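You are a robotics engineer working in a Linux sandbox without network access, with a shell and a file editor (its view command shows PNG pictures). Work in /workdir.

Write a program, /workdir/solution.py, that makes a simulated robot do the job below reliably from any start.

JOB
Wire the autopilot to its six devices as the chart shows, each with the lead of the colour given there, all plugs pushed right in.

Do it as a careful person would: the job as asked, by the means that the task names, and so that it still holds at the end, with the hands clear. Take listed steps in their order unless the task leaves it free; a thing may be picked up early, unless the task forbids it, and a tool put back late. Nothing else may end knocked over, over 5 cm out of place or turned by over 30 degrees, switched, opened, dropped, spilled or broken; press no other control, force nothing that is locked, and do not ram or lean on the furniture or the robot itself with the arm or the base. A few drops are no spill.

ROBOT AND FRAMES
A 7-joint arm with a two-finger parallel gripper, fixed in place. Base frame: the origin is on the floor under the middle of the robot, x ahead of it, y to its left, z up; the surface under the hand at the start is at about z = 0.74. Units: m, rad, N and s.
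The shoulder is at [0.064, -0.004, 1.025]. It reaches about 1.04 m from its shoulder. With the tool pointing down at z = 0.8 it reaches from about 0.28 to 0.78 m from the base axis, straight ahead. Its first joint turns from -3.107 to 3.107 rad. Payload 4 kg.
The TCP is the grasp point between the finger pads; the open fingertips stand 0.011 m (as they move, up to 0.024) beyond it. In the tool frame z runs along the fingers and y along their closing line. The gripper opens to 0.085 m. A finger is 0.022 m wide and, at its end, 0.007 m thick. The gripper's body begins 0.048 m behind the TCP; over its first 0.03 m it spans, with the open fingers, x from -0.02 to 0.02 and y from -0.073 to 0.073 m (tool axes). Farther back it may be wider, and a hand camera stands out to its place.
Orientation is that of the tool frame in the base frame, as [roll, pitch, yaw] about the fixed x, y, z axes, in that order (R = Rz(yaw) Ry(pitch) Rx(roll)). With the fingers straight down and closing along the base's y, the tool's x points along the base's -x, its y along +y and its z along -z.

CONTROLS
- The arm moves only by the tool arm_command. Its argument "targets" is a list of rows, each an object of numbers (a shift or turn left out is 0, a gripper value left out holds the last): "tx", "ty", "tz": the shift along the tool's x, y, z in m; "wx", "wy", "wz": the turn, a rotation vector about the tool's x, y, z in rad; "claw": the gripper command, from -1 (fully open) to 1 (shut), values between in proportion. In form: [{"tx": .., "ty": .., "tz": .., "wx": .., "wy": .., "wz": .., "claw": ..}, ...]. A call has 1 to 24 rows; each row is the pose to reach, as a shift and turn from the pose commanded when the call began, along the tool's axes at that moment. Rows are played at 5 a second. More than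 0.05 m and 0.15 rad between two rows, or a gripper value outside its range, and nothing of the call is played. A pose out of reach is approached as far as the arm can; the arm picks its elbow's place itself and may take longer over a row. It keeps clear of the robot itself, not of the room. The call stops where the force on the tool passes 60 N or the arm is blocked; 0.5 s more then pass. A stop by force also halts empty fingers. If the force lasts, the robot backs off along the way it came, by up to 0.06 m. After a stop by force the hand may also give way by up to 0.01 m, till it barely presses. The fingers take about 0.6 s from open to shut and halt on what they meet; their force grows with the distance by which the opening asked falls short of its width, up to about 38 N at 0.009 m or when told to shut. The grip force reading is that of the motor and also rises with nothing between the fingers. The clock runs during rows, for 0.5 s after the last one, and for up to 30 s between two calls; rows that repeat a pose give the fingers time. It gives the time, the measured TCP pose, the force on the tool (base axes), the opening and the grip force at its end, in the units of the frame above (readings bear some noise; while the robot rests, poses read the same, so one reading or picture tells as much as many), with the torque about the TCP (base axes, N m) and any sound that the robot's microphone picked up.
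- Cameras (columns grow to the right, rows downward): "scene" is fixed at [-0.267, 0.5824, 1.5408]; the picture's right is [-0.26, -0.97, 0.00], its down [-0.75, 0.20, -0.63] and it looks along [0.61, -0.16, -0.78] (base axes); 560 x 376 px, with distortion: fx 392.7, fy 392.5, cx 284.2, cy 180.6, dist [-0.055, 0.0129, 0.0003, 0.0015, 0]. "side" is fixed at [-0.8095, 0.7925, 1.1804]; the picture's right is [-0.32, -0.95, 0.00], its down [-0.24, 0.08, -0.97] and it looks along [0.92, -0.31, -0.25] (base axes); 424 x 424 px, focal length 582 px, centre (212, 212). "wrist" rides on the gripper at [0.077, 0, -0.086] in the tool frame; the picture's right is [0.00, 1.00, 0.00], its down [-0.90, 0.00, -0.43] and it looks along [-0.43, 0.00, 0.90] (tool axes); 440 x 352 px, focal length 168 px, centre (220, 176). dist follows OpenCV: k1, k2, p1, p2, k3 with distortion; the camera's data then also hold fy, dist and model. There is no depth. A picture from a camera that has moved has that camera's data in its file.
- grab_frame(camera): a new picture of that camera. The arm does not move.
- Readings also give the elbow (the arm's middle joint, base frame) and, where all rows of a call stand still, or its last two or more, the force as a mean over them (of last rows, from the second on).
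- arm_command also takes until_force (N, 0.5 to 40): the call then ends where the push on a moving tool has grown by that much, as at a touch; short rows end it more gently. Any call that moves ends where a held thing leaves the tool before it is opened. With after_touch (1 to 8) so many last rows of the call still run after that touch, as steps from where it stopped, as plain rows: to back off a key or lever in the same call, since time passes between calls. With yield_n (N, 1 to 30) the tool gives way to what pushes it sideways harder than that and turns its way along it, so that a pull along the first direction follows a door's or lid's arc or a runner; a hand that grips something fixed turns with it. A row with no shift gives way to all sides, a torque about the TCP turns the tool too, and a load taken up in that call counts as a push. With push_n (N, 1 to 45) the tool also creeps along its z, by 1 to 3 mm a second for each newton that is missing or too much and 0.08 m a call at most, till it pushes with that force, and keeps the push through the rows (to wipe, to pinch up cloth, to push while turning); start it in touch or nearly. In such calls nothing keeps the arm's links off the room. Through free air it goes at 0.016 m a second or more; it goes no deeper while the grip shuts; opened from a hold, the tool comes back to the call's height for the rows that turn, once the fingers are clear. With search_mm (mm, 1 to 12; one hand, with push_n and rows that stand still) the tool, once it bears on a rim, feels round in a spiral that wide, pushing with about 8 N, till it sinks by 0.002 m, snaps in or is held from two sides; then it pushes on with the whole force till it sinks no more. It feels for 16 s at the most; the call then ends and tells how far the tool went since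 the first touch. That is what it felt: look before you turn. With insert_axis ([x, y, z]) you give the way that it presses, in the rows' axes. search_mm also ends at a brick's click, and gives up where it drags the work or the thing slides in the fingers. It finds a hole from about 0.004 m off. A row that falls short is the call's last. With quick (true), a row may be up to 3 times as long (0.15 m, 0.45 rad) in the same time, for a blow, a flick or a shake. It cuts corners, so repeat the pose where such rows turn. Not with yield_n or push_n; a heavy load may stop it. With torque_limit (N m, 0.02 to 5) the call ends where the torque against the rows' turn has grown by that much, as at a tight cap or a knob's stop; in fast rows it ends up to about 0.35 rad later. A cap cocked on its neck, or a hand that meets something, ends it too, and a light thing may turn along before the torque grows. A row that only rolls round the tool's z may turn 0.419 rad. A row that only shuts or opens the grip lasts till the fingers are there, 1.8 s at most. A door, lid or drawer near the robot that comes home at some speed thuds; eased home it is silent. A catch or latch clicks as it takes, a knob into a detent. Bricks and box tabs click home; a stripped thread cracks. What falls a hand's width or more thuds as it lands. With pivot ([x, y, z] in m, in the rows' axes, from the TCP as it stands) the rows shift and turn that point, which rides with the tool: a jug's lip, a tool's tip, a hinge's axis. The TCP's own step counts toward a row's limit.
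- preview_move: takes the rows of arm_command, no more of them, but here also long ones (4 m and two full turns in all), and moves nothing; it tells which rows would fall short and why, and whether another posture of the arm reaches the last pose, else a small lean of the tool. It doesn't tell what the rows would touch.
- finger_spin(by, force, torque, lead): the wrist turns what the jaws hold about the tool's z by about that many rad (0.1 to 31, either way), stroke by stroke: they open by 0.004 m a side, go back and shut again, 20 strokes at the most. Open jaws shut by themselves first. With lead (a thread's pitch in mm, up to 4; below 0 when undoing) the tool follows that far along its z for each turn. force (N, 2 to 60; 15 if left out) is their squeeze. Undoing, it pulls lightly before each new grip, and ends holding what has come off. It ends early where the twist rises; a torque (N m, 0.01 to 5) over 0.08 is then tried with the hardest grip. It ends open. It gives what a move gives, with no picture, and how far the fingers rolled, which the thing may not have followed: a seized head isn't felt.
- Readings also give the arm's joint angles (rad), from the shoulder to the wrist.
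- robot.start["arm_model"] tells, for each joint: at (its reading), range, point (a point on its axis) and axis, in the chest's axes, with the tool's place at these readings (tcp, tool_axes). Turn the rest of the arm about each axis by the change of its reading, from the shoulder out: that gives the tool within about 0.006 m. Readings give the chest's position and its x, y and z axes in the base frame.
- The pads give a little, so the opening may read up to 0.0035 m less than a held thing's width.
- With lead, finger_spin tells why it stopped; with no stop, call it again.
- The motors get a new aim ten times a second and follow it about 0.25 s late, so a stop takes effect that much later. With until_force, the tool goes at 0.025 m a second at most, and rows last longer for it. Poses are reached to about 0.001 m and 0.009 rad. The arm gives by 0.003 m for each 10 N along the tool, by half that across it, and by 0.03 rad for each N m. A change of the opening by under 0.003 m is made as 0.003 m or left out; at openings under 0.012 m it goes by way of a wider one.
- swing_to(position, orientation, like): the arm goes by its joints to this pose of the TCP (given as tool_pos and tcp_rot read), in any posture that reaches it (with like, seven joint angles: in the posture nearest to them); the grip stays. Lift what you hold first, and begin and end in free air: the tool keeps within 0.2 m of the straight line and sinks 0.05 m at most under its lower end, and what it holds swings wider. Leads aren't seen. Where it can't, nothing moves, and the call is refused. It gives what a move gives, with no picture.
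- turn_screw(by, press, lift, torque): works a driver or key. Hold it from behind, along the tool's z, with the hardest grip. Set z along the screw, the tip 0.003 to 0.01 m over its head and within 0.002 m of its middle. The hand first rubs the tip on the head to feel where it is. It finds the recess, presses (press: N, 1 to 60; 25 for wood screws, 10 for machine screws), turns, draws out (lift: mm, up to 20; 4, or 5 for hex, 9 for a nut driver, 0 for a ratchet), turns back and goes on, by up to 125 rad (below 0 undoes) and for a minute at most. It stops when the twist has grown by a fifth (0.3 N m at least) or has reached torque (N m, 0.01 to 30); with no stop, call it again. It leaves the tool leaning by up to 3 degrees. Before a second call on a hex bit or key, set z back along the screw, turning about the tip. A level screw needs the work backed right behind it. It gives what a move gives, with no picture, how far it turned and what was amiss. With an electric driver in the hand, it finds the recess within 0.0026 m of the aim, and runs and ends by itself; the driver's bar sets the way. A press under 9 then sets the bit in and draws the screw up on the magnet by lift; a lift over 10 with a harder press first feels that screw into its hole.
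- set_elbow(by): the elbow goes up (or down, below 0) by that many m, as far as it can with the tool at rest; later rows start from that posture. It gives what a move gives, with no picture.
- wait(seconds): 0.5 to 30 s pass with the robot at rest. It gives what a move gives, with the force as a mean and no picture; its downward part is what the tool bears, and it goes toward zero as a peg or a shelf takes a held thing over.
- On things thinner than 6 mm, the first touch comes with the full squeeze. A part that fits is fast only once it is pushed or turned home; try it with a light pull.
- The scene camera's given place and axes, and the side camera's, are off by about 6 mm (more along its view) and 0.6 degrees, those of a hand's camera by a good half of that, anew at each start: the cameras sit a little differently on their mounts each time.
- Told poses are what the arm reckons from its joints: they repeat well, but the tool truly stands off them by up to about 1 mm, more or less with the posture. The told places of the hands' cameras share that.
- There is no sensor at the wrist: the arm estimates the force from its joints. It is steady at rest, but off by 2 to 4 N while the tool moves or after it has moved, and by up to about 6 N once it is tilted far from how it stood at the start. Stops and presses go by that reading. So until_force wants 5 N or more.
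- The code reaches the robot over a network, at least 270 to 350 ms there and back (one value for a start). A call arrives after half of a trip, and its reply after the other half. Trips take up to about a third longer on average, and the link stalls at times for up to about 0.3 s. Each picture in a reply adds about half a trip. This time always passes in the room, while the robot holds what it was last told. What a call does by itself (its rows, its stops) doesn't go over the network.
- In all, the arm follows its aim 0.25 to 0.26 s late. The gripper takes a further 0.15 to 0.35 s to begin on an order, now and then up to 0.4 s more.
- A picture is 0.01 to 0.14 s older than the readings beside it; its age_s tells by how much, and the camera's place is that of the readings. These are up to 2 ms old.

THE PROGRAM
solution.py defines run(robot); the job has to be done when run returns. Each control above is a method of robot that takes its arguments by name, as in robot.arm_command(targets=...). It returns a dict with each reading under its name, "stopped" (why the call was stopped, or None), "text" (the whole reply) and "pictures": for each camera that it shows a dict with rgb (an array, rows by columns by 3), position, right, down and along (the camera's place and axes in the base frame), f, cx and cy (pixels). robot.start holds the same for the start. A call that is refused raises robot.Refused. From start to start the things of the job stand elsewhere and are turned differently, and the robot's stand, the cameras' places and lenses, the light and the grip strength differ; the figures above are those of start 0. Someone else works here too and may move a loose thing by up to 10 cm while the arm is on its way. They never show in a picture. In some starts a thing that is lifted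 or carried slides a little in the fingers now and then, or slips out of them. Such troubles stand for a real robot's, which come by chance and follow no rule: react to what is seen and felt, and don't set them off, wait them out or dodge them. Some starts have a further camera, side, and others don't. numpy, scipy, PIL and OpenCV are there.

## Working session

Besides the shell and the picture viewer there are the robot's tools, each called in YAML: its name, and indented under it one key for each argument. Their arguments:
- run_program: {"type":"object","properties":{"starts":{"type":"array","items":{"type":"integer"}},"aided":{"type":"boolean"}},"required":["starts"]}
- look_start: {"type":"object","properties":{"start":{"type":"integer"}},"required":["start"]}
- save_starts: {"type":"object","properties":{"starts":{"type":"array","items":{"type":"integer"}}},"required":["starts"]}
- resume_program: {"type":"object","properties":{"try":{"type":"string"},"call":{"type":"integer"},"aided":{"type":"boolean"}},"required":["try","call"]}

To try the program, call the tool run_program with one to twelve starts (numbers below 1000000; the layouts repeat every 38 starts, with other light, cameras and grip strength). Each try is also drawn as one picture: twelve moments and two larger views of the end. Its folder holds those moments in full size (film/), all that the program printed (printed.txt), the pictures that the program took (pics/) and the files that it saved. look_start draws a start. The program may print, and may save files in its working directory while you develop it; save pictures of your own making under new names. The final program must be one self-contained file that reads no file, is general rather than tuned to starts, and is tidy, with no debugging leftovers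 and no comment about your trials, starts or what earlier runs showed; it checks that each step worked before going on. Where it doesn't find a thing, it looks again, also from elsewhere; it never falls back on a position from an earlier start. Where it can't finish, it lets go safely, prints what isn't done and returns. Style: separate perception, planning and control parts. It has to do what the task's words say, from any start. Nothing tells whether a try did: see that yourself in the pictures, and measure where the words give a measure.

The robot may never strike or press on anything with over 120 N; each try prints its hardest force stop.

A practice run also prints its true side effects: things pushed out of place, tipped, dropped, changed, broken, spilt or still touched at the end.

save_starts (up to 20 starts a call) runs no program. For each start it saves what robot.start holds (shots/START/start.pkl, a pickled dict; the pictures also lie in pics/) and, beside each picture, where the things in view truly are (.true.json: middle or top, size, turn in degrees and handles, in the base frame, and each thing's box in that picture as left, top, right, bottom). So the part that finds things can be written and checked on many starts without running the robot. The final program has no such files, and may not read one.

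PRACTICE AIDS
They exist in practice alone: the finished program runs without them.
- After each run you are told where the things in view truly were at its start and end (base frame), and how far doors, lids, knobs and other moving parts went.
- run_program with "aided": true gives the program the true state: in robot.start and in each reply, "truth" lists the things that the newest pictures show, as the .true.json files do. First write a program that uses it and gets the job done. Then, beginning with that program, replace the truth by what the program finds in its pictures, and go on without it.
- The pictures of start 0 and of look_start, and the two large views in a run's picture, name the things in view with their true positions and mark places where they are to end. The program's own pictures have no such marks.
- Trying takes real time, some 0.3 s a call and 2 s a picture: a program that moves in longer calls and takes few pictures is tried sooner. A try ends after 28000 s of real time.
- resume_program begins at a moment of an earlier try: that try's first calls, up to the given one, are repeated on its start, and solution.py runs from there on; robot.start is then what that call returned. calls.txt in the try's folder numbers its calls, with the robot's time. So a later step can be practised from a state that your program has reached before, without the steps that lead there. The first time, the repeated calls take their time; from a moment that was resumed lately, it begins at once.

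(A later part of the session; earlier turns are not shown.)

```bash
cd /workdir && cat src/k_plan.py src/m_arm.py
```

```text
# ---------------------------------------------------------------- planning

# Costs of grasps: with a lead in the way, and with the rail in the way.
HINDERED, IMPOSSIBLE = 6, 100
# A plug can be carried by its cord up to this far behind it; from farther back it is trailed.
SHORT_TAIL = 0.022


@dataclass
class Grasp:
    """Where the TCP goes, the opening on the way, how bad a choice it is, and the way along the cord if on that."""
    pose: Pose
    gap: float
    cost: float
    along: float = None

    @property
    def tips(self):
        return self.pose @ [0, 0, NARROW_TIP_Z]


@functools.cache
def hand_shell(gap):
    """Points on the outside of the fingers, the hand and its camera (tool frame)."""
    heights = np.arange(0, 0.141, 0.007)
    x, y = hand_girth(heights, gap)
    shell = [np.c_[a * x, b * y, tip_depth(gap) - heights] for a in (-1, 0, 1) for b in (-1, -0.5, 0, 0.5, 1)]
    return np.concatenate(shell + [grid([0.05, 0.1], [-0.03, 0, 0.03], [-0.11, -0.065])])


def rail_clearance(points, seated=()):
    """How far the nearest of the points is from the boxes, their aerials and the plugs in them."""
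    blocks = [[(-0.33, -0.002, 0), (0.33, 0.08, 0.012)], [(-0.308, 0, 0), (0.308, 0.08, 0.074)],
              [(-0.113, 0, 0), (0.113, 0.08, 0.084)], [(-0.31, 0.02, 0), (-0.19, 0.08, 0.122)],
              [(0.12, 0.02, 0), (0.25, 0.08, 0.122)]]
    blocks += [[(s.u - s.plug_width / 2, -0.03, SOCKET_Z - 0.007), (s.u + s.plug_width / 2, 0, SOCKET_Z + 0.007)]
               for s in seated]
    low, high = np.array(blocks).transpose(1, 0, 2)[:, :, None]
    return np.maximum(low - points, points - high).max(-1).min()


def lead_clearance(pose, gap, points, headroom=np.inf):
    """How far the fingers, come down to a pose and closing, stay from the leads' points.

    What passes between them higher than `headroom` above their tips does not count.
    """
    x, y, z = (pose.inverse() @ points).T
    x, y, height = np.abs(x), np.abs(y), tip_depth(gap) - z
    apart = np.max([x - FINGER_HALF, y - gap / 2 - FINGER_THICK, 1 * MM - 2 * (height + CORD_RADIUS),
                    np.minimum(gap / 2 - y, height - headroom)], 0)
    return np.sort(np.r_[apart, [0.01] * 3])[2]


def brushes(pose, gap, points):
    """How many of the leads' points the hand would push aside on its way down to a pose."""
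    x, y, z = (pose.inverse() @ points).T
    half_x, half_y = hand_girth(tip_depth(gap) - z, gap)
    return np.sum((np.abs(x) < half_x) & (np.abs(y) < half_y) & (z < tip_depth(gap)))


def tilt_to_reach(position, heading, shoulder):
    """The least forward lean of the fingers that leaves the elbow bent with the TCP at this place."""
    for tilt in np.arange(0.1, 0.5, 0.025):
        wrist = hand_pose(position, heading, tilt) @ [0, 0, -0.309]
        if np.linalg.norm(wrist - shoulder) < 0.695:
            break
    return tilt


def fingers_at(spot, heading, tilt, floor):
    """The TCP pose with the fingertips about a spot and their lowest corner at the height `floor`."""
    pose = hand_pose([spot[0], spot[1], floor + FINGER_HALF * np.sin(abs(tilt))], heading, tilt)
    return pose.shifted(-pose.R[:, 2] * NARROW_TIP_Z)


def nearness(places, others, reach):
    """For each place, how many of the others are close to it."""
    return sum(ramp(np.linalg.norm((places - other)[..., :2], axis=-1), reach, reach / 3) for other in others)


class GraspPlanner:
    """Chooses how to take hold of a lead at a site, clear of the rail, of other leads and of grasps that failed."""

    def __init__(self, site, seated, tried):
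        self.site, self.plug, self.seated, self.tried = site, site.plug, seated, tried

    def _rated(self, pose, gap, bias, along=None, headroom=np.inf):
        points = self.site.obstacles(along or 0)
        leads, rail = lead_clearance(pose, gap, points, headroom), rail_clearance(pose @ hand_shell(gap), self.seated)
        grasp = Grasp(pose, gap, bias, along)
        grasp.cost += 2 * ramp(leads, 2.5 * MM, 0) + 2 * ramp(rail, 6 * MM, 2 * MM) \
            + ramp(brushes(pose, gap, points), 0, 60) + 2 * nearness(grasp.tips, self.tried, 0.012) \
            + (6 - leads / MM) * (leads < 0.3 * MM) + IMPOSSIBLE * (rail < 2 * MM)
        return grasp

    def _on_body(self, shift, back, tilt, floor):
        underside = self.plug.pose @ [shift, -back, -PLUG_HEIGHT / 2]
        return fingers_at(underside, self.plug.heading, tilt, max(underside[2] + 1.5 * MM, floor))

    def firm(self, least_tilt):
        """The best way to take the plug by the rear of its body, with the pin standing out in front."""
        plug, grasps = self.plug, []
        unsure = 2.5 * (plug.pitch > 0.06 or plug.p[2] > resting_height(plug.pitch) + 1 * MM)
        for (room, shift), (back, floor), lean in itertools.product(
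                [(5.5, 0), (4, 0), (2.5, 0), (3, 1.2), (3, -1.2)], [(4.5, 0), (7, 0), (9.5, 0), (4.5, 5)], (0, 0.1, 0.2)):
            tilt = max(least_tilt + plug.pitch, 0.03) + lean
            bias = unsure + 0.25 * (5.5 - room + abs(shift)) + 0.3 * (back - 4.5) + floor * (0.1 + 1.5 * tilt) + 7 * lean
            if lean == 0 or tilt < 0.31:
                grasps.append(self._rated(self._on_body(shift * MM, back * MM, tilt, floor * MM),
                                          plug.width + 2 * room * MM, bias))
        return min(grasps, key=lambda grasp: grasp.cost)

    def _loosely_on_body(self):
        for (room, shift), back, floor, tilt in itertools.product(
                [(3, 0), (5.5, 0), (5, 2.5), (5, -2.5), (10, 0), (10, 6), (10, -6), (18, 0)],
                (-16, -8, 0, 8, 14), (1.5, 5), (0.03, 0.25)):
            bias = 0.1 * (abs(room - 5.5) + abs(shift) + floor) + 0.004 * back ** 2 + 8 * tilt
            yield self._rated(self._on_body(shift * MM, back * MM, tilt, floor * MM), self.plug.width + 2 * room * MM,
                              bias, headroom=PLUG_HEIGHT - floor * MM)

    def _on_cord(self):
        for (k, frame), room, turn, tilt in itertools.product(
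                enumerate(self.site.cord), (6, 4, 2.5), (0, -0.3, 0.3), (0.03, 0.25)):
            along, heading = k * CORD_STEP, frame.vector()[5] + turn
            if abs(heading) > 1.8:
                heading = wrapped(heading + np.pi)
            gap = 2 * (CORD_RADIUS + (room + 1) * MM + FINGER_HALF * abs(turn))
            bias = 0.9 + 12 * along + 0.8 * (along > SHORT_TAIL) + 0.2 * (6 - room) + 3 * abs(turn) + 8 * tilt \
                + 60 * max(frame.p[2] - 0.008, 0)
            yield self._rated(fingers_at(frame.p, heading, tilt, max(frame.p[2] - 6 * MM, 0.5 * MM)), gap, bias, along)

    def loose(self):
        """The best way to take the plug or its cord that is good enough to move it elsewhere; None if there is none."""
        grasps = [*self._on_cord(), *(self._loosely_on_body() if self.plug.score else [])]
        return min((grasp for grasp in grasps if grasp.cost < IMPOSSIBLE), key=lambda grasp: grasp.cost, default=None)


class PlacePlanner:
    """Chooses where a plug can lie clear of the leads on the table, within its cord's reach of its other end."""

    def __init__(self, site, table, other_end, tried):
        self.plug, self.other_end, self.tried = site.plug, other_end, tried
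        points, colours = table
        own = cKDTree(site.points[site.along < 0.08, :2]).query(points[:, :2])[0] < 0.012
        self.litter = cKDTree(points[~(own & (colours == site.plug.colour)), :2])

    def _place_cost(self, places, tether):
        u, v = places[:, :2].T
        slack = tether - np.linalg.norm(places[:, :2] - self.other_end[:2], axis=1)
        return 8 * (ramp(v, -0.075, -0.04) + ramp(v, -0.21, -0.26) + ramp(np.abs(u), 0.29, 0.34) + ramp(slack, 0, -0.06))

    def _spot_cost(self, spots):
        discs = placed(grid([0], [-0.028, -0.011, 0.003, 0.018], [0]), spots)
        clearance = self.litter.query(discs[..., :2])[0] - [0.004, 0.021, 0.021, 0.01]
        return 2 * ramp(clearance, 0.006, -0.016).sum(1) + self._place_cost(spots, CORD_LENGTH - 0.07) \
            + 2 * nearness(spots, [self.plug.p, *self.tried], 0.025)

    def spot(self, near):
        """A level frame to lay the plug down in, not far from a place."""
        headings = np.clip(self.plug.heading, -1.2, 1.2) * np.array([1, 0.5, 0])
        spots = grid(near[0] + np.arange(-0.15, 0.151, 0.01), np.arange(-0.25, -0.05, 0.01), headings)
        cost = self._spot_cost(spots) + 12 * np.linalg.norm(spots[:, :2] - near[:2], axis=1) \
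            + 0.3 * np.abs(spots[:, 2]) + 0.4 * np.abs(spots[:, 2] - self.plug.heading)
        u, v, heading = spots[cost.argmin()]
        return Pose.level(u, v, PLUG_HEIGHT / 2, heading)

    def pull(self, grasp):
        """The level shift of a grasp on the cord that trails the plug to a free place."""
        shifts = grid(*[np.arange(-0.15, 0.151, 0.01)] * 2, [0])
        ends, tail = grasp.tips + shifts, grasp.along + BOOT_END
        du, dv, _ = (self.plug.p - ends).T
        span = np.hypot(du, dv) + 1e-6
        spots = np.c_[ends[:, :2] + np.c_[du, dv] * np.minimum(tail / span, 1)[:, None], np.arctan2(-du, dv)]
        cost = 0.5 * self._spot_cost(spots) + self._place_cost(ends, CORD_LENGTH - 0.04 - grasp.along) \
            + 8 * ramp(span - tail, 0.04, 0) + 12 * np.linalg.norm(shifts, axis=1) + 0.5 * np.abs(spots[:, 2])
        return shifts[cost.argmin()]


def final_loop(sockets):
    """Points (u, v) along the loop that a lead makes once it joins its two sockets."""
    left, right = (socket.u for socket in sockets)
    depth = np.sqrt(max(CORD_LENGTH ** 2 - (1.15 * (right - left)) ** 2, 0)) / 2
    return np.c_[np.linspace(left, right, 60), -0.03 - depth * (1 - np.linspace(-1, 1, 60) ** 2)]


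def next_lead(wiring, loose, trouble):
    """The lead to begin with, so that finished loops come to lie on few of the plugs still loose."""
    def covers(first, later):
        loop = final_loop(wiring[first])
        return sum(ramp(np.linalg.norm(loop - plug.p[:2], axis=1).min(), 0.035, 0.012) for plug in loose[later])

    cost = {pair: covers(*pair) for pair in itertools.permutations(loose, 2)}
    return min(itertools.permutations(loose),
               key=lambda order: trouble[order[0]] + sum(cost[pair] for pair in itertools.combinations(order, 2)))[0]


def pair_up(plugs, sockets):
    """A lead's plugs with their sockets, so that its loop opens out; the better one to move first comes first."""
    if len(plugs) == 1 or len(sockets) == 1:
        return [(plugs[0], min(sockets, key=lambda socket: abs(socket.u - plugs[0].p[0])))]
    forward = sum(ahead(plug.heading) for plug in plugs) + 0.3 * ahead(0)
    left, right = sorted(plugs, key=lambda plug: np.cross(forward, UP) @ plug.p)
    spans = [right.p[0] - sockets[0].u, sockets[1].u - left.p[0]]
    pairs = [(left, sockets[0]), (right, sockets[1])]
    return [pairs[k] for k in np.argsort([span if span > 0.05 else 1 - span for span in spans])]


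# ---------------------------------------------------------------- control: the arm

class Arm:
    """Moves the hand between poses given in `frame` and keeps track of the pose last commanded."""

    # Wrist flipped and elbow out to the side: the last joint can then turn the hand either way.
    WORK_POSTURE = np.array([0.81, 0.51, 1.4, 1.34, 2.55, -1.51, 0.5])

    def __init__(self, robot):
        self.robot = robot
        self.frame = Pose(np.eye(3), np.zeros(3))
        self.camera_offset = Pose(np.eye(3), np.zeros(3))
        self.heard = ""
        self._bias = np.zeros(3)
        self._take(robot.start)
        self._aim = self._measured

    @property
    def pose(self):
        return self.frame.inverse() @ self._measured.shifted(self._bias)

    @property
    def aim(self):
        return self.frame.inverse() @ self._aim.shifted(self._bias)

    @property
    def shoulder(self):
        return self.frame.inverse() @ np.add(self.robot.start["chest position"],
                                             self.robot.start["arm_model"]["point"][1])

    @property
    def force(self):
        return self.frame.R.T @ self.reply["wrist_force"]

    @property
    def gap(self):
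        return self.reply["finger_gap"]

    @property
    def joints(self):
        return np.array(self.reply["joint angles"])

    def _take(self, reply):
        self.reply = reply
        self._measured = Pose(Rotation.from_euler("xyz", reply["tcp_rot"]).as_matrix(), np.array(reply["tool_pos"]))
        self._listen(reply)

    def _listen(self, reply):
        self.heard += "".join(line for line in reply["text"].splitlines() if line.startswith("heard"))
        if 'heard' in reply['text']: log('  ~', [l for l in reply['text'].splitlines() if 'heard' in l], 'wrist' in reply.get('pictures', {}))  # DBG

    def look(self):
        """A picture from the hand. Its camera's place also tells where the hand is among the things seen."""
        reply = self.robot.grab_frame(camera="wrist")
        self.last = reply  # DBG
        self._listen(reply)
        view = View(reply["pictures"]["wrist"])
        self._bias = (view.pose @ CAMERA_MOUNT.inverse()).p - self._measured.p
        view.pose = self.frame.inverse() @ view.pose @ self.camera_offset
        view.hidden = hand_mask(view.moved_to(CAMERA_MOUNT @ self.camera_offset), self.gap)
        return view

    def _tool_at(self, joints):
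        start = self.robot.start
        model = start["arm_model"]
        tool = Pose(np.array(model["tool_axes"]).T, np.array(model["tcp"]))
        for point, axis, turn in list(zip(model["point"], model["axis"], joints - model["at"]))[::-1]:
            R = Rotation.from_rotvec(np.array(axis) * turn).as_matrix()
            tool = Pose(R, point - R @ point) @ tool
        return Pose(np.array(start["chest axes"]).T, np.array(start["chest position"])) @ tool

    def _swing(self, joints):
        tool = self._tool_at(joints)
        try:
            self._take(self.robot.swing_to(position=tool.p.tolist(), like=joints.tolist(),
                                           orientation=Rotation.from_matrix(tool.R).as_euler("xyz").tolist()))
        except self.robot.Refused:
            return False
        log('swung', joints, self.joints)  # DBG
        self._aim = self._measured
        return True

    def take_work_posture(self):
        """Swings to the work posture high over the table, in parts where the whole way is refused."""
        self.move(self.aim.shifted(UP * max(0.0, 0.36 - self.aim.p[2])))
        toward = -self.frame.R @ self.shoulder
        goal = self.WORK_POSTURE + np.eye(7)[0] * np.arctan2(toward[1], toward[0])
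        for _ in range(8):
            any(self._swing(self.joints + share * (goal - self.joints)) for share in (1, 0.7, 0.58, 0.35, 0.2))
            if np.abs(goal - self.joints).max() < 0.6:
                return
        raise Unfinished("the arm cannot take its work posture")

    @property
    def in_work_posture(self):
        _, _, swivel, _, _, bend, _ = self.joints
        return 0.3 < swivel < 1.9 and bend < -0.3

    def move(self, *goals, gap=None, step=0.04, settle=1, pressing=False, **options):
        """Goes through the goals in straight lines. True if it arrived, as far as a `pressing` arm that gives can."""
        leeway = 0.04 if pressing else 0.004
        path = [self.aim]
        for goal in goals:
            begin = path[-1]
            way = (begin.inverse() @ goal).vector()
            count = int(np.ceil(max(np.linalg.norm(way[:3]) / step, np.linalg.norm(way[3:]) / 0.13, 1e-6)))
            path += [begin @ Pose.from_vector(way * k / count) for k in range(1, count + 1)]
        path = path[1:] + path[-1:] * settle
        while path:
            part, path = (path, []) if len(path) <= 24 else (path[:20], path[20:])
            shifts = [(self.aim.inverse() @ pose).vector() for pose in part]
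            rows = [dict(zip(("tx", "ty", "tz", "wx", "wy", "wz"), shift.tolist())) for shift in shifts]
            if gap is not None:
                rows[0]["claw"] = float(np.clip(1 - 2 * gap / 0.085, -1, 1))
            self._take(self.robot.arm_command(targets=rows, **options))
            self._aim = self._aim @ Pose.from_vector(shifts[-1])
            if not self.reply["stopped"] and not self._near_aim(leeway):
                log('  lag', (self._aim.inverse() @ self._measured).vector() * 1e3, self.joints)  # DBG
                self._take(self.robot.arm_command(targets=[{}] * 3))
            if self.reply["stopped"] or not self._near_aim(leeway):
                log('  stop', self.reply['stopped'], (self._aim.inverse() @ self._measured).vector() * 1e3, self.joints)  # DBG
                self._aim = self._measured
                return False
        if not pressing:
            self._aim = self._aim @ Pose.from_vector(0.3 * (self._aim.inverse() @ self._measured).vector())
        return True

    def _near_aim(self, leeway):
        error = (self._aim.inverse() @ self._measured).vector()
        return np.linalg.norm(error[:3]) < leeway and np.linalg.norm(error[3:]) < 8 * leeway

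    def set_gap(self, gap):
        self.move(self.aim, gap=gap, settle=2, pressing=True)

    def feel_for_hole(self, direction, force, width):
        """Presses along the direction and feels round in a spiral until what is held slips in."""
        self._take(self.robot.arm_command(targets=[{}] * 10, push_n=force, search_mm=width / MM,
                                          insert_axis=(self.aim.R.T @ direction).tolist()))
        self._aim = self._measured
```

```bash
cd /workdir && cat src/p_job.py
```

```text
# ---------------------------------------------------------------- control: looking about

class Scout:
    """Carries the hand's camera about and reports what it shows."""

    def __init__(self, arm, seated):
        self.arm, self.seated = arm, seated

    def travel(self, goal, gap=None):
        """Takes the empty hand to a pose, over the top of the boxes where they are in the way."""
        arm = self.arm
        begin, shell = arm.aim, hand_shell(max(arm.gap, gap or 0))
        way = (begin.inverse() @ goal).vector()
        direct = all(rail_clearance(begin @ Pose.from_vector(way * k) @ shell, self.seated) > 0.008
                     for k in np.linspace(0.05, 0.95, 19))
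        over = [] if direct else [pose.shifted(UP * max(0, 0.16 - pose.p[2])) for pose in (begin, goal)]
        return arm.move(*over, goal, gap=gap)

    def look_from(self, position, heading=0.0, tilt=0.1):
        tilt = max(tilt, tilt_to_reach(position, heading, self.arm.shoulder))
        pose = hand_pose(position, heading, tilt)
        while rail_clearance(pose @ hand_shell(FULL_GAP), self.seated) < 0.018:
            pose = pose.shifted(UP * 0.01)
        self.travel(pose, FULL_GAP)
        return self.arm.look()

    def look_along(self, positions):
        """Views from a row of positions, beginning at its nearer end."""
        order = 1 if self.arm.aim.p[0] < np.mean(positions, 0)[0] else -1
        return [self.look_from(position) for position in positions[::order]]

    def find_rail(self):
        """Makes the rail's frame, as yet to a centimetre or two, the arm's; looks round if the start does not show it."""
        arm = self.arm
        views = [View(picture) for picture in arm.robot.start["pictures"].values()]
        home = arm.aim
        for turn in (0, -0.35, 0.35, -0.7, None):
            rail = find_rail_roughly(views)
            if rail is not None:
                arm.frame = rail
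                return
            if turn is not None:
                arm.move((Pose.level(0, 0, 0, turn) @ home).shifted(UP * 0.1))
                views = [arm.look(), View(arm.robot.grab_frame(camera="scene")["pictures"]["scene"])]
        raise Unfinished("the rail with the autopilot is nowhere to be seen")

    def measure_rail(self):
        """Makes the rail's frame exact by the ports' labels, and finds how the hand's camera sits on its mount."""
        arm = self.arm
        for du, dv in ((0, 0), (0.03, -0.015), (-0.03, 0.015), (0, -0.03)):
            arm.camera_offset = Pose.level(0, 0, 0, 0)
            table_views = [self.look_from([u + du, -0.2 + dv, 0.2]) for u in (-0.03, 0.03)]
            row = find_label_row(self.look_from([du, -0.08 + dv, 0.21], 0, 0.35))
            if row is None:
                continue
            arm.frame = arm.frame @ row
            views = [arm.look()] + [self.look_from(*place) for place in (
                ([0.02, -0.04, 0.15], 0.55, 0.3), ([-0.02, -0.04, 0.15], -0.55, 0.3), ([0, -0.045, 0.085], 0, 0.2))]
            rail, arm.camera_offset, misfit = calibrate(views, table_views)
            log('rail', (arm.frame @ rail).vector() * 1e3, 'cam', arm.camera_offset.vector() * 1e3, misfit)  # DBG
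            if misfit < 0.5:
                arm.frame = arm.frame @ rail
                dump('cal', (arm.frame, arm.camera_offset))  # DBG
                return
        raise Unfinished("the autopilot's ports cannot be made out")

    def read_chart(self):
        """Finds the chart's drawing from afar, and reads it from close by."""
        for u, distance in ((0, 0.08), (0.07, 0.07), (-0.07, 0.1), (0.03, 0.13)):
            spot = find_drawing(self.look_from([u, 0.01, 0.41], 0, 0.75))
            if spot is not None:
                chart = Pose.level(spot[0], spot[1], DRAWING_Z, spot[2])
                view = self.look_from(chart @ [u / 4, -distance, 0.085], spot[2], 0.75)
                dump('chart', view)  # DBG
                wiring = read_wiring(view)
                self.arm.move(self.arm.aim.shifted(-0.12 * ahead(spot[2])))
                if wiring is not None:
                    return wiring
        raise Unfinished("the chart cannot be read")

    def survey(self, back=0.0):
        """Views that cover the table before the rail, or as much farther back."""
        if not self.arm.in_work_posture:
            log('posture', self.arm.joints)  # DBG
            self.arm.take_work_posture()
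        views = self.look_along([[u, v - back, 0.19] for u, v in ((-0.22, -0.095), (0, -0.12), (0.22, -0.095))])
        dump('survey', views)  # DBG
        return views

    def _map_round(self, place):
        views = self.look_along([[place[0] + du, place[1] + dv, 0.1] for du, dv in ((-0.1, 0.04), (0, -0.035), (0.1, 0.04))])
        return views, lead_points(views, place, SITE_REACH, list(self.seated.values()))

    def inspect(self, plug):
        """Looks at a plug from three sides. One that cannot be made out keeps its place, with no score."""
        u, v, _ = plug.p - 0.015 * ahead(plug.heading)
        views, points = self._map_round([u, v])
        near = find_plugs(views, plug.colour, plug.width, (u - 0.06, v - 0.06, u + 0.06, min(v + 0.06, TABLE_AREA[3])))
        near = [other for other in near
                if np.linalg.norm(other.p - plug.p) < (0.015 if plug.score else 0.04) and other.score > 0.4]
        plug = measure_plug(views, near[0]) if near else replace(plug, score=0.0)
        dump('inspect', (views, plug, self.arm.last.get('truth')))  # DBG
        log('inspect', plug.p * 1e3, 'h', round(plug.heading, 2), 'p', round(plug.pitch, 2), 'sc', round(plug.score, 2), true_plug(self.arm, plug))  # DBG
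        return Site(plug, *points)

    def follow_cord(self, site):
        """The site with a further stretch of the plug's cord in it."""
        place = site.cord[-1] @ [0, -0.03, 0]
        views, (points, colours) = self._map_round(place)
        dump('follow', (views, place))  # DBG
        keep = cKDTree(points).query(site.points)[0] > 6 * MM
        return Site(site.plug, np.r_[site.points[keep], points], np.r_[site.colours[keep], colours])

    def plugs_in_sockets(self):
        """The plugs put in so far, as they show from close above."""
        views = self.look_along([[u, 0.045, 0.15] for u in (-0.215, -0.05, 0.05, 0.215)])
        dump('final', (views, self.arm.last.get('truth')))  # DBG
        return {socket: plug_in_socket(views, socket, colour) for socket, colour in self.seated.items()}


# ---------------------------------------------------------------- control: handling a lead

class Handler:
    """The hand's single steps with a lead. `held` is always the plug's frame in the tool frame."""

    def __init__(self, arm, scout):
        self.arm, self.scout = arm, scout

    def _still_there(self, plug):
        view = self.arm.look()
        again = fit_plug([view], plug.colour, plug.width, plug.spot)
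        log('  again', plug.pose.inverse() @ again.p * 1e3, round(again.heading - plug.heading, 2), round(again.score, 2))  # DBG
        dump('again', (view, plug))  # DBG
        return again.score == 0 or (np.linalg.norm(again.p - plug.p) < 5 * MM and again.score > 0.4 * plug.score)

    def grip(self, grasp, plug):
        """Brings the open fingers down round a plug or its cord and shuts them. True if they hold something."""
        arm = self.arm
        above = grasp.pose.shifted(-0.055 * grasp.pose.R[:, 2])
        if not self.scout.travel(above.shifted(UP * 0.03), grasp.gap) or not arm.move(above):
            log('cannot reach', arm.joints)  # DBG
            return False
        if grasp.along is None and not self._still_there(plug):
            return False
        if not arm.move(grasp.pose, until_force=9) and arm.pose.p[2] - grasp.pose.p[2] > 1.5 * MM:
            log('  touched', (arm.pose.p - grasp.pose.p) * 1e3)  # DBG
            arm.move(above)
            return False
        arm.set_gap(0.0)
        log('  gap', arm.gap)  # DBG
        if arm.gap < 0.8 * MM:
            self.let_go(grasp.gap)
            return False
        return True

    def let_go(self, gap):
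        self.arm.set_gap(gap)
        self.arm.move(self.arm.aim.shifted(-0.06 * self.arm.aim.R[:, 2]))

    def pick(self, plug, grasp):
        """Grips a plug by its body; gives `held`, or None if it is not properly in hand."""
        arm = self.arm
        if not self.grip(grasp, plug):
            return None
        if abs(arm.gap - plug.width + 0.3 * MM) > 1.5 * MM:
            self.let_go(max(grasp.gap, arm.gap + 4 * MM))
            return None
        return Pose(grasp.pose.R.T @ plug.pose.R, (arm.pose.inverse() @ plug.p) * [1, 0, 1])

    def lift(self, site, height):
        """Draws the gripped plug out from under what lies on it, lifts it, and takes it clear of the rail."""
        arm = self.arm
        if site.covered():
            log('  under')  # DBG
            arm.move(arm.aim.shifted(UP * 2 * MM - 0.03 * ahead(site.plug.heading)), until_force=PULL_LIMIT)
        up = arm.aim.shifted(-arm.aim.R[:, 2] * height)
        clear = up.shifted([0, min(0, -0.09 - up.p[1]) * ramp(abs(up.R[1, 1]), 0.05, 0.3), 0])
        return arm.move(up, clear, step=0.02, until_force=PULL_LIMIT)

    def lay_down(self, held, spot):
        """Lays the held plug down in a level frame, drawing it backward at the last so that it lies straight."""
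        arm = self.arm
        down = (spot @ held.inverse()).shifted(UP * 2 * MM + 0.012 * spot.R[:, 1])
        if not arm.move(down.shifted(UP * max(0.03, arm.aim.p[2] - down.p[2])), step=0.02, until_force=PULL_LIMIT):
            down = arm.aim.shifted(UP * min(0, down.p[2] - arm.aim.p[2]))
        if rail_clearance(down @ hand_shell(0.03), self.scout.seated) > 2 * MM:
            arm.move(down, until_force=7)
            arm.move(arm.aim.shifted(UP * 0.5 * MM - 0.012 * spot.R[:, 1]), until_force=PULL_LIMIT)
        self.let_go(max(arm.gap + 0.01, 0.018))

    def move_aside(self, site, grasp, places):
        """Takes a plug that cannot be gripped firmly to a free place."""
        arm, plug = self.arm, site.plug
        log('aside', plug.pose.inverse() @ grasp.tips * 1e3, 'along', grasp.along, 'gap', round(grasp.gap, 3), 'cost', round(grasp.cost, 1))  # DBG
        if not self.grip(grasp, plug):
            return
        if grasp.along is None or grasp.along <= SHORT_TAIL:
            spot = places.spot(plug.p)
            log('  to', spot.p[:2] * 1e3, round(spot.vector()[5], 2))  # DBG
            held = arm.aim.inverse() @ plug.level_pose
            self.lift(site, 0.05)
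            self.lay_down(held, spot)
        else:
            lift = UP * 0.012
            log('  pull', places.pull(grasp) * 1e3)  # DBG
            arm.move(arm.aim.shifted(lift), arm.aim.shifted(lift + places.pull(grasp)), until_force=PULL_LIMIT)
            arm.move(arm.aim.shifted(-0.7 * lift), until_force=7)
            self.let_go(0.018)

    def _lined_up(self, held, socket, depth):
        """The hand's pose with the held plug's pin so deep in the socket."""
        return Pose.level(socket.u, depth - PIN_LENGTH - PLUG_LENGTH / 2, SOCKET_Z, 0) @ held.inverse()

    def carry(self, held, socket):
        """Brings the lifted plug before its socket. True if it came there freely and is still in hand."""
        arm, gap = self.arm, self.arm.gap
        before = self._lined_up(held, socket, -0.008)
        over = before.shifted(UP * 0.03)
        ok = arm.move(over.shifted([0, -0.03, 0]), over, before, step=0.02, until_force=PULL_LIMIT)
        log('  carried', ok, arm.force, arm.gap)  # DBG
        return ok and abs(arm.gap - gap) < 1.5 * MM

    def _push(self, held, socket, depths):
        """Aims the held plug ever deeper, the arm acting as a spring, until it snaps in; gives the depth reached."""
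        arm = self.arm
        arm.heard = ""
        for aim in depths:
            arm.move(self._lined_up(held, socket, aim), pressing=True, step=0.004)
            depth = (arm.pose @ held @ [0, PLUG_LENGTH / 2 + PIN_LENGTH, 0])[1]
            log('   push', aim, (arm.pose @ held @ [0, PLUG_LENGTH / 2 + PIN_LENGTH, 0] - [socket.u, 0, SOCKET_Z]) * 1e3, 'F', arm.force, arm.heard)  # DBG
            if "snap" in arm.heard or arm.reply["stopped"] or (aim > 0.015 and depth < 1.3 * MM):
                break
        return depth

    def insert(self, held, socket):
        """Pushes the held plug home and lets go of it there. False, with the plug drawn out, if it did not snap in."""
        arm = self.arm
        dump('before', (arm.look(), held, arm.pose, socket, arm.last.get('truth')))  # DBG
        log('  before', true_plug(arm, Plug('', (arm.pose @ held).p, 0, 0, 0)), (arm.pose @ held @ [0, PLUG_LENGTH / 2 + PIN_LENGTH, 0] - [socket.u, 0, SOCKET_Z]) * 1e3)  # DBG
        for depths in ((0.006, 0.011, 0.023, 0.031, 0.036), (0.006, 0.03, 0.036)):
            depth = self._push(held, socket, depths)
            if "snap" in arm.heard:
                arm.move(arm.pose.shifted([0, 1 * MM, 0]), pressing=True)
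                self.let_go(socket.plug_width + 7 * MM)
                log('  relaxed')  # DBG
                return True
            arm.move(arm.pose.shifted([0, -0.025, 0]), pressing=True, step=0.008)
            if depth < 5 * MM:
                break
        arm.move(arm.aim.shifted([0, -0.03, 0.03]), until_force=PULL_LIMIT)
        return False


# ---------------------------------------------------------------- control: the job

class Wirer:
    """Finds the rail, reads the chart and puts one plug after another into its socket."""

    def __init__(self, robot):
        self.arm = Arm(robot)
        self.wiring, self.seated, self.loose = {}, {}, {}
        self.table = None
        self.scout = Scout(self.arm, self.seated)
        self.handler = Handler(self.arm, self.scout)
        self.tried = {colour: [] for colour in COLOURS}

    def open_sockets(self, colour):
        return [socket for socket in self.wiring[colour] if socket not in self.seated]

    def other_end(self, colour, plug=None):
        """Where the lead is tied down, or where its other plug lies."""
        ends = [np.array([socket.u, -PLUG_LENGTH, 0]) for socket in self.wiring[colour] if socket in self.seated]
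        ends += [other.p for other in self.loose.get(colour, []) if other is not plug]
        return ends[0] if ends else plug.p if plug else np.array([0, -0.15, 0])

    def take_stock(self):
        """Checks the plugs put in so far and finds the loose ones, looking farther back for any that is missed."""
        views = self.scout.survey()
        for socket, colour in list(self.seated.items()):
            if plug_in_socket(views, socket, colour).score < 0.38:
                log('! unseated', socket.name, plug_in_socket(views, socket, colour).score)  # DBG
                del self.seated[socket]
        self.loose = self.loose_plugs(views)
        if not all(self.loose.values()):
            views += self.scout.survey(back=0.08)
            self.loose = self.loose_plugs(views)
        self.table = points, colours = table_points(views)
        for colour, plugs in self.loose.items():
            width = self.wiring[colour][0].plug_width
            self.loose[colour] = plugs or guess_plugs(points[colours == colour], colour, width, self.other_end(colour))
            log('  ', colour, [(p.p[:2] * 1e3, round(p.heading, 2), round(p.score, 2)) for p in self.loose[colour]])  # DBG

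    def loose_plugs(self, views):
        loose = {}
        for colour, sockets in self.wiring.items():
            if self.open_sockets(colour):
                plugs = find_plugs(views, colour, sockets[0].plug_width, TABLE_AREA)
                plugs = [plug for plug in plugs if plug.score > 0.4 + 0.05 * nearness(plug.p, self.tried[colour], 0.03)]
                loose[colour] = plugs[:len(self.open_sockets(colour))]
        return loose

    def choose(self):
        """The plug to go for next, and its socket: a lead begun is finished first unless it gives trouble."""
        loose = {colour: plugs for colour, plugs in self.loose.items() if plugs}
        if not loose:
            raise Unfinished("no more plugs can be found")
        trouble = {colour: len(self.tried[colour]) // 4 for colour in loose}
        begun = [colour for colour in loose if len(self.open_sockets(colour)) == 1 and not trouble[colour]]
        colour = begun[0] if begun else next_lead(self.wiring, loose, trouble)
        pairs = pair_up(loose[colour], self.open_sockets(colour))
        return pairs[trouble[colour] % len(pairs)]

    def plan_grasp(self, site, socket):
        """The site, looked at further where need be, the grasp to use there, and whether it is a firm one."""
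        tried = self.tried[site.plug.colour]
        planner = GraspPlanner(site, self.seated, tried)
        firm = planner.firm(tilt_to_reach([socket.u, -0.02, 0.055], 0, self.arm.shoulder))
        firm.cost += IMPOSSIBLE * (site.plug.score == 0)
        log('grasp', site.plug.pose.inverse() @ firm.tips * 1e3, round(np.arccos(-firm.pose.R[2, 2]), 2), round(firm.gap, 3), round(firm.cost, 1))  # DBG
        if firm.cost < 3:
            return site, firm, True
        loose = planner.loose()
        for _ in range(2):
            if site.cord and (loose is None or loose.cost > HINDERED):
                site = self.scout.follow_cord(site)
                loose = GraspPlanner(site, self.seated, tried).loose()
        if firm.cost < min(IMPOSSIBLE, loose.cost + 2 + 0.5 * len(tried) if loose else IMPOSSIBLE):
            return site, firm, True
        return site, loose, False

    def connect(self, plug, socket):
        """One attempt at taking a plug to its socket, or at least to where it can be gripped."""
        handler, tried = self.handler, self.tried[plug.colour]
        site, grasp, firm = self.plan_grasp(self.scout.inspect(plug), socket)
        tried.append(grasp.tips if grasp else plug.p)
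        places = PlacePlanner(site, self.table, self.other_end(plug.colour, plug), tried)
        if grasp and not firm:
            handler.move_aside(site, grasp, places)
        held = handler.pick(site.plug, grasp) if firm else None
        if held is None:
            return
        if handler.lift(site, 0.06) and handler.carry(held, socket) and handler.insert(held, socket):
            self.seated[socket] = plug.colour
            tried.clear()
        else:
            handler.lay_down(held, places.spot((self.arm.aim @ held).p + [0, -0.03, 0]))

    def press_home(self):
        """Looks at the plugs in the sockets and pushes in again any that stands out. True if none does."""
        plugs = self.scout.plugs_in_sockets()
        home = np.median([plug.p[1] for plug in plugs.values()])
        log('final', {s.name[-3:]: (round(p.p[1] * 1e3 + 12.5, 1), round(p.score, 2)) for s, p in plugs.items()})  # DBG
        proud = {socket: plug for socket, plug in plugs.items() if plug.p[1] < home - 3 * MM}
        return True  # DBG
        for socket, plug in proud.items():
            tilt = tilt_to_reach([socket.u, -0.02, 0.055], 0, self.arm.shoulder)
            pose = fingers_at(plug.pose @ [0, -4.5 * MM, 0], 0, tilt, SOCKET_Z - 5 * MM)
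            held = self.handler.pick(plug, Grasp(pose, plug.width + 7 * MM, 0))
            if held and not self.handler.insert(held, socket):
                self.handler.lay_down(held, Pose.level(socket.u, -0.1, PLUG_HEIGHT / 2, 0))
        return not proud

    def work(self):
        self.scout.find_rail()
        self.arm.take_work_posture()
        self.wiring = self.scout.read_chart()
        log('wiring', {c: [s.name for s in ss] for c, ss in self.wiring.items()})  # DBG
        self.arm.take_work_posture()
        self.scout.measure_rail()
        for attempt in range(MOST_ATTEMPTS):
            self.take_stock()
            if self.loose:
                plug, socket = self.choose()
                log(f'== {self.arm.reply["t"]:.0f}s', plug.colour, socket.name, plug.p[:2] * 1e3, round(plug.heading, 2))  # DBG
                self.connect(plug, socket)
            elif self.press_home():
                print('attempts', attempt)  # DBG
                return
            if attempt - len(self.seated) > 18: break  # DBG
        raise Unfinished("too many attempts failed")

    def withdraw(self):
        """Opens the fingers and lifts the hand clear."""
        arm = self.arm
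        if arm.gap < FULL_GAP - 0.01:
            self.handler.let_go(arm.gap + 7 * MM)
        arm.move(arm.aim.shifted(UP * 0.08))


def run(robot):
    wirer = Wirer(robot)
    try:
        wirer.work()
    except (Unfinished, robot.Refused) as trouble:
        missing = [socket.name for socket in DEVICES + PORTS if socket not in wirer.seated]
        print(f"Not done: {trouble}. Still without a plug: {', '.join(missing) or 'none'}.")
    wirer.withdraw()
```

```bash
cd /workdir && cat src/c_coarse.py src/d_fine.py src/e_chart.py; cat lg.py ld.py t39.py; ls runs; ls runs/016* | head -30
```

```text
# ---------------------------------------------------------------- perception: the rail

def paint_maps(rgb):
    """How much each pixel looks like the paint of each box."""
    hue, saturation, value = cv2.split(cv2.cvtColor(rgb, cv2.COLOR_RGB2HSV))
    value = value / np.percentile(value, 75)

    def near(centre, width):
        return ramp(hue_distance(hue, centre), width, width / 2)

    maps = {"red": near(358, 16) * ramp(saturation, 0.45, 0.6),
            "purple": near(280, 45) * ramp(saturation, 0.15, 0.3),
            "teal": near(170, 30) * ramp(saturation, 0.25, 0.4),
            "dark": ramp(value, 0.55, 0.4),
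            "light": ramp(value, 0.6, 0.9) * ramp(saturation, 0.45, 0.3)}
    return {name: cv2.GaussianBlur(m.astype(np.float32), (0, 0), 1.2) for name, m in maps.items()}


def climb(score, start, steps):
    """The local maximum of a score that takes a batch of parameter rows, and its value."""
    simplex = start + np.r_[np.zeros((1, len(steps))), np.diag(steps)]
    best = minimize(lambda x: -score(x[None])[0], start, method="Nelder-Mead",
                    options={"initial_simplex": simplex, "xatol": min(steps) / 40, "fatol": 1e-3})
    return best.x, -best.fun


def find_rail_roughly(views):
    """The rail frame to a centimetre or two, from the row of painted boxes; None if unseen."""
    maps = [paint_maps(view.rgb) for view in views]
    insides = [(box.paint, grid(box.u + np.linspace(-1, 1, 3 if box.width < 0.1 else 7) * (box.width / 2 - 7 * MM),
                                box.depth * np.array([0.14, 0.5, 0.86]), TABLE_Z + np.array([0.02, 0.042, 0.064])))
               for box in BOXES]

    def score(spots):
        return sum(np.log(0.03 + np.mean([view.sample(m[paint], placed(points, spots)).mean(-1)
                                          for view, m in zip(views, maps)], 0))
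                   for paint, points in insides)

    spots = []
    for view, m in zip(views, maps):
        _, _, stats, centres = cv2.connectedComponentsWithStats((m["purple"] > 0.5).astype(np.uint8))
        for blob in np.argsort(-stats[1:, cv2.CC_STAT_AREA])[:6] + 1:
            x, y, _ = view.on_level(centres[blob], TABLE_Z + 0.045)[0]
            for yaw in np.radians(np.arange(0, 360, 5)):
                origin = Pose.level(x, y, 0, yaw) @ [-PURPLE_BOX.u, -PURPLE_BOX.depth / 2, 0]
                if np.hypot(*origin[:2]) < 1.1:
                    spots.append([origin[0], origin[1], yaw])
    if not spots:
        return None
    spots = np.array(spots)
    (x, y, yaw), best = max((climb(score, spots[k], [0.02, 0.02, 0.06]) for k in np.argsort(-score(spots))[:3]),
                            key=lambda found: found[1])
    return Pose.level(x, y, TABLE_Z, yaw) if best > -9 else None


LABELS = np.array([[port.u, 0.0, LABEL_Z] for port in PORTS])


def label_outline(margin):
    """Points round a port's white label, from its middle; `margin` outside its edge."""
    a, b = np.add(LABEL_HALF, margin)
    run = np.linspace(-0.8, 0.8, 5)
    return np.array([[side * a, 0, t * LABEL_HALF[1]] for side in (-1, 1) for t in run]
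                    + [[t * LABEL_HALF[0], 0, side * b] for side in (-1, 1) for t in run])


def label_contrast(view, grey, middles, margin):
    """How much brighter it is just inside the outline of labels at these places than just outside."""
    inner, outer = (view.sample(grey, middles[..., None, :] + label_outline(m)) for m in (-margin, margin))
    return ((inner - outer) / (inner + outer + 0.05)).mean(-1)


def find_label_row(view):
    """The rail frame, from a view whose camera is given in a rough rail frame."""
    grey = cv2.GaussianBlur(view.rgb.mean(2), (0, 0), 0.7)
    spots = grid(np.arange(-0.06, 0.061, 0.003), np.arange(-0.05, 0.051, 0.003), np.arange(-0.15, 0.151, 0.025))

    def score(spots):
        return label_contrast(view, grey, placed(LABELS, spots), 2 * MM).mean(-1)

    (u, v, yaw), best = climb(score, spots[np.argmax(score(spots))], [0.002, 0.002, 0.02])
    return Pose.level(u, v, 0, yaw) if best > 0.12 else None


def label_pixels(view):
    """The middles of the labels that show well in a view: their places on the rail and in the picture."""
    grey = view.rgb.mean(2)
    shifts = grid(np.arange(-10, 10.1) * MM, [0], np.arange(-12, 12.1) * MM)
    row = LABELS + shifts[np.argmax(label_contrast(view, grey, LABELS + shifts[:, None], 1.5 * MM).mean(1))]
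    shifts = grid(np.arange(-2.4, 2.5, 0.2) * MM, [0], np.arange(-3, 3.1, 0.2) * MM)
    contrast = label_contrast(view, grey, row + shifts[:, None], 0.8 * MM)
    clear = contrast.max(0) > max(0.1, 0.8 * np.median(contrast.max(0)))
    return LABELS[clear], view.project(row + shifts[contrast.argmax(0)])[clear]


def fingertip_outline(margin):
    """Points on the outline of both wide open fingertips as the hand's camera sees them (tool frame)."""
    x, z = 0.0096 + margin, 0.0097 + margin
    inner, outer = FULL_GAP / 2 - margin, FULL_GAP / 2 + FINGER_THICK + margin
    corners = np.array([[x, outer, z - 0.006], [x, outer, z], [x, inner, z], [-x, inner, z], [-x, inner, z - 0.02]])
    points = np.concatenate([a + np.linspace(0.2, 0.8, 5)[:, None] * (b - a) for a, b in zip(corners, corners[1:])])
    return np.r_[points, points * [1, -1, 1]]


def fingertip_pixels(views):
    """Points on the open fingertips, and where they show in the hand camera's pictures."""
    grey = np.max([view.rgb.mean(2) for view in views], axis=0)
    lens = views[0].moved_to(CAMERA_MOUNT)

    def score(shifts):
        inner, outer = (lens.sample(grey, fingertip_outline(m) + shifts[:, None]) for m in (-0.6 * MM, 0.6 * MM))
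        return ((outer - inner) / (outer + inner + 0.05)).mean(-1) * 10

    shifts = grid(*[np.arange(-18, 18.1, 1.2) * MM] * 3)
    shift, _ = climb(score, shifts[np.argmax(score(shifts))], [0.5 * MM] * 3)
    points = fingertip_outline(0)[[7, 14, 27, 34]]
    return points, lens.project(points + shift)


def calibrate(views, table_views):
    """The rail's frame in the frame of the views, the hand camera's offset, and the misfit in pixels."""
    seen = [label_pixels(view) for view in views]
    tips, tip_pixels = fingertip_pixels(table_views)
    spread = np.array([4 * MM, 4 * MM, 6 * MM, 0.007, 0.007, 0.007])

    def label_misfit(x):
        rail, offset = Pose.level(x[0], x[1], x[2], x[3]), Pose.from_vector(x[4:])
        return np.concatenate([(view.moved_to(view.pose @ offset).project(rail @ points) - pixels).ravel()
                               for view, (points, pixels) in zip(views, seen)])

    def misfit(x):
        tip_misfit = views[0].moved_to(CAMERA_MOUNT @ Pose.from_vector(x[4:])).project(tips) - tip_pixels
        return np.r_[label_misfit(x), tip_misfit.ravel() / 0.3, x[4:] / spread, x[2] / (2 * MM)]

    x = least_squares(misfit, np.zeros(10), loss="soft_l1", x_scale=0.01).x
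    errors = np.abs(label_misfit(x))
    return Pose.level(*x[:4]), Pose.from_vector(x[4:]), np.median(errors) if len(errors) >= 24 else np.inf


# ---------------------------------------------------------------- perception: the chart

def on_chart(points, spots):
    """Where points (u, height) of the drawn rail are, for each of the spots (u, v, yaw, scale) of the drawing."""
    leaning = points @ np.array([[1, 0, 0], [0, np.sin(CHART_LEAN), np.cos(CHART_LEAN)]])
    return placed(leaning, spots[:, :3] * [0, 0, 1]) * spots[:, 3, None, None] \
        + np.c_[spots[:, :2], np.full(len(spots), DRAWING_Z)][:, None]


def find_drawing(view):
    """The spot of the row of boxes that the chart shows; None if unseen."""
    maps = paint_maps(view.rgb)

    def outline(box, margin):
        a, run = box.width / 2 + 3 * MM + margin, np.array([-0.6, 0, 0.6])
        return np.r_[grid(box.u + run * a, [-margin]), grid(box.u + np.array([-a, a]), 0.026 * (1 + run))]

    def score(spots):
        return sum(side * view.sample(maps[box.paint], on_chart(outline(box, -side * 4 * MM), spots)).mean(-1)
                   for box in BOXES[1:] for side in (1, -1))

    _, _, stats, centres = cv2.connectedComponentsWithStats((maps["purple"] > 0.5).astype(np.uint8))
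    blobs = view.on_level(centres[np.argsort(-stats[1:, cv2.CC_STAT_AREA])[:6] + 1], DRAWING_Z + 0.015)
    shapes = grid([0], [0], np.linspace(-0.4, 0.4, 21), np.linspace(0.5, 0.8, 16))
    purple = on_chart(np.array([[PURPLE_BOX.u, 0.026]]), shapes)[:, 0]
    spots = np.concatenate([shapes + (blob - purple)[:, :2] @ np.eye(2, 4) for blob in blobs] or [shapes])
    spot, best = max((climb(score, spots[k], [0.004, 0.01, 0.04, 0.02]) for k in np.argsort(-score(spots))[:4]),
                     key=lambda found: found[1])
    return spot if best > 1.2 else None


def read_wiring(view):
    """For each colour the two sockets, from left to right, that its line joins on the chart; None if unclear."""
    spot = find_drawing(view)
    if spot is None:
        return None
    us, depths = np.arange(-0.3, 0.3, 2 * MM), np.arange(0.006, 0.14, 2 * MM)
    sheet = view.sample(view.rgb, on_chart(grid(us, -depths), spot[None])[0])
    sheet = np.float32(sheet / np.median(sheet, 0)).reshape(len(us), len(depths), 3)
    hue, saturation, _ = cv2.split(cv2.cvtColor(sheet, cv2.COLOR_RGB2HSV))

    def line_match(fit, pair):
        a, b = np.sort(np.searchsorted(us, [socket.u for socket in pair]))
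        stubs = np.cumsum(fit[a] + fit[b]) / np.arange(1, len(depths) + 1)
        return (stubs / 4 + fit[a:b].mean(0) / 2)[6:].max()

    pairs = [{a, b} for a in DEVICES for b in PORTS if a.plug_width == b.plug_width]
    lines = []
    for colour, (centre, width) in HUES.items():
        likeness = ramp(saturation, 0.03, 0.16) / (1 + (hue_distance(hue, centre) / width) ** 2)
        fit = np.log(ndimage.maximum_filter(likeness, 5) + 0.03)
        lines += [(line_match(fit, pair), colour, pair) for pair in pairs]
    wiring, free = {}, set(DEVICES + PORTS)
    for match, colour, pair in sorted(lines, key=lambda line: -line[0]):
        if match > -1 and colour not in wiring and pair <= free:
            wiring[colour], free = pair, free - pair
    wiring["white"] = free
    if free not in pairs:
        return None
    return {colour: sorted(pair, key=lambda socket: socket.u) for colour, pair in wiring.items()}
import sys,re,glob
# usage: lg.py RUN|NNN [all] [t0 t1]
runs=[sys.argv[1]] if '_' in sys.argv[1] else [r[5:] for r in sorted(glob.glob(f'runs/{sys.argv[1]}_*'))]
mode=sys.argv[2] if len(sys.argv)>2 else ''
lo=float(sys.argv[3]) if len(sys.argv)>3 else 0
hi=float(sys.argv[4]) if len(sys.argv)>4 else 1e9
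def nums(l): return [float(x) for x in re.findall(r'-?\d+\.?\d*(?:e-?\d+)?',l)]
def v(x,d=0): return ','.join(f'{a:.{d}f}' for a in x)
for run in runs:
    t=open(f'runs/{run}/log.txt').read(); B=t.split('== ')[1:]; codes=''
    rows=[]
    for b in B:
        L=b.splitlines(); ok='relaxed' in b; h=L[0].split(); d=re.search(r'd(\d+)_inspect',b)
        name=h[3] if h[2]=='port' else h[2][:3]
        out=[f"{h[0]} {h[1]}>{name}"+(f' #{int(d.group(1))}' if d else '')]
        code='.' if ok else 'I' if '   push' in b else 'C' if 'carried' in b else 't' if 'touched' in b else 'a' if '  to [' in b else 'p' if '  pull' in b else 'e' if '  gap 0.0\n' in b else 'g' if '  gap' in b else 'r' if 'cannot reach' in b else 'm' if 'again' in b else 'x'
        codes+=h[1][0].upper()*(not ok and not codes.endswith(tuple('ICtapegrmx')))*0+code
        for l in L[1:]:
            s=l.strip(); n=nums(s); T=s[s.index('TRUE'):] if 'TRUE' in s else ''
            if T: k=nums(T); T=f' true({v(k[:3])} T{k[3]:.0f} y{k[4]:.0f})'
            if s.startswith('inspect'): out.append(f'at {v(n[:3])} h{n[3]:.1f} p{n[4]*57.3:.0f} s{n[5]:.2f}'+T)
            elif s.startswith('grasp'): out.append(f'firm {n[-1]:.1f}')
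            elif s.startswith('aside'): out.append('aside '+(f'cord{n[3]*1e3:.0f}' if 'None' not in s else f'body{n[1]:.0f}')+f' c{n[-1]:.1f}')
            elif s.startswith('again'):
                if code=='m': out.append(f'again {v(n[:2])} s{n[-1]}')
            elif s.startswith('gap'): out.append(f'gap{n[0]*1e3:.1f}')
            elif s.startswith('to ['): out.append(f'to {v(n[:2])} h{n[2]:.1f}')
            elif s.startswith('pull'): out.append(f'pull {v(n[:2])}')
            elif s.startswith('push'): out.append(f'{n[2]:.1f}/{-n[5]:.0f}N')
            elif s.startswith('before'): out.append('before'+T)
            elif s.startswith('carried'):
                if 'False' in s or code=='C': out.append(f'carried {s.split()[1]} gap{n[-1]*1e3:.1f}')
            elif s.startswith('stop'): out.append('FORCE' if 'force' in s or 'push' in s or 'touch' in s else 'STOP:'+s[5:45])
            elif s.startswith('touched'): out.append(f'touched {n[2]:.0f}')
            elif s.startswith('~'): out.append(s[10:].replace("']",'').replace(' False',''))
            elif s.startswith(('!','under','cannot','posture','lag')): out.append(s[:30])
            elif 'follow' in s: out.append('follow')
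        special=any(o.startswith(('!','pop','thud')) for o in out)
        if lo<=float(h[0][:-1])<=hi and (mode=='all' or (mode=='f' and (not ok or special)) or (mode not in('','all','f') and (code in mode or (special and '!' in mode)))): rows.append(' '.join(out)+(' OK' if ok else ''))
    print(run,codes,B[-1].split()[0] if B else '',open(f'runs/{run}/printed.txt').read().strip()[-90:].replace('\n',' '))
    for r in rows: print('  ',r)
import lib, pickle, glob, sys
from lib import *
from mont import mont
np.set_printoptions(precision=2,suppress=True,linewidth=190,legacy='1.25')
def un(x):
    if isinstance(x,tuple) and x and x[0]=='View':
        v=View.__new__(View); v.rgb=x[1].astype(np.float32)/255; v.pose=Pose(x[2],x[3]); v.focal=x[4]; v.centre=x[5]; v.dist=np.zeros(5)
        v.hidden=np.unpackbits(x[6])[:x[1].shape[0]*x[1].shape[1]].reshape(x[1].shape[:2]).astype(bool); return v
    if isinstance(x,tuple) and len(x)==2 and isinstance(x[0],str) and isinstance(x[1],dict):
        return getattr(lib,x[0])(**x[1])
    if isinstance(x,(list,tuple)): return [un(y) for y in x]
    return x
def load(run,n):
    f=glob.glob(f'runs/{run}/d{n:03d}_*.pkl')[0] if isinstance(n,int) else n
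    return un(pickle.load(open(f,'rb')))
def bgr(v): return np.ascontiguousarray(np.uint8(v.rgb[...,::-1]*255+.5))
BGR=dict(red=(0,0,255),orange=(0,140,255),yellow=(0,230,230),green=(0,170,0),blue=(255,60,0),white=(255,255,255))
def topview(points,colours,mid,reach=0.085,S=2800,plug=None,extra=None):
    n=int(2*reach*S); im=np.full((n,n,3),70,np.uint8)
    px=lambda p:(int((p[0]-mid[0]+reach)*S),int((mid[1]+reach-p[1])*S))
    for p,c in sorted(zip(points,colours),key=lambda t:t[0][2]):
        cv2.circle(im,px(p),2,BGR[c],-1)
        if p[2]>0.012: cv2.circle(im,px(p),1,(255,0,255),-1)
    if plug is not None:
        cs=plug.pose@np.array([[a*plug.width/2,b*PLUG_LENGTH/2,0] for a,b in((1,1),(1,-1),(-1,-1),(-1,1))])
        cv2.polylines(im,[np.int32([px(c) for c in cs])],True,(0,0,0),1)
    if extra is not None:
        for p in extra: cv2.circle(im,px(p),1,(0,0,0),-1)
    return im
from ld import *
# survey mosaics: run:n ...
def mosaic(views,S=1300,z=0.003,area=(-.36,-.26,.36,.02)):
    us=np.arange(area[0],area[2],1/S); vs=np.arange(area[3],area[1],-1/S); cells=grid(us,vs,[z])
    d=np.array([np.linalg.norm(cells-v.pose.p,axis=1)+v.sample(v.hidden.astype(np.float32),cells,1.) for v in views]); k=d.argmin(0)
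    c=np.array([v.sample(v.rgb,cells) for v in views])[k,np.arange(len(cells))]
    return np.ascontiguousarray(np.uint8(np.clip(c/np.percentile(c,80)*.75,0,1).reshape(len(us),len(vs),3).transpose(1,0,2)[...,::-1]*255))
if __name__=='__main__':
    ims=[];lab=[]
    for a in sys.argv[1:]:
        run,n=a.split(':'); fs=sorted(glob.glob(f'runs/{run}/d*_survey.pkl')); f=[f for f in fs if int(f.split('/d')[-1][:3])<=int(n)][-1]
        ims.append(mosaic(load(run,f),800)); lab.append(a[9:])
    cv2.imwrite('v/a.png',mont(ims,2,1,lab))
003_start0
004_start0
005_start0
006_start0
007_start0
007_start17
007_start22
007_start3
007_start34
007_start5
008_start0
008_start22
009_start5
010_start0
010_start1
010_start12
010_start17
010_start22
010_start24
010_start31
010_start36
010_start4
010_start6
010_start7
010_start9
011_start5
012_start5
013_start0
013_start22
013_start5
013_start9
014_start9
015_start0
015_start22
015_start5
015_start9
016_start0
016_start12
016_start17
016_start22
016_start31
016_start4
016_start5
016_start9
runs/016_start0:
calls.txt
d001_chart.pkl
d002_cal.pkl
d003_survey.pkl
d004_inspect.pkl
d005_again.pkl
d006_before.pkl
d007_survey.pkl
d008_inspect.pkl
d009_again.pkl
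d010_before.pkl
d011_survey.pkl
d012_inspect.pkl
d013_again.pkl
d014_before.pkl
d015_survey.pkl
d016_inspect.pkl
d017_again.pkl
d018_before.pkl
d019_survey.pkl
d020_inspect.pkl
d021_again.pkl
d022_before.pkl
d023_survey.pkl
d024_inspect.pkl
d025_again.pkl
d026_before.pkl
d027_survey.pkl
d028_inspect.pkl
```

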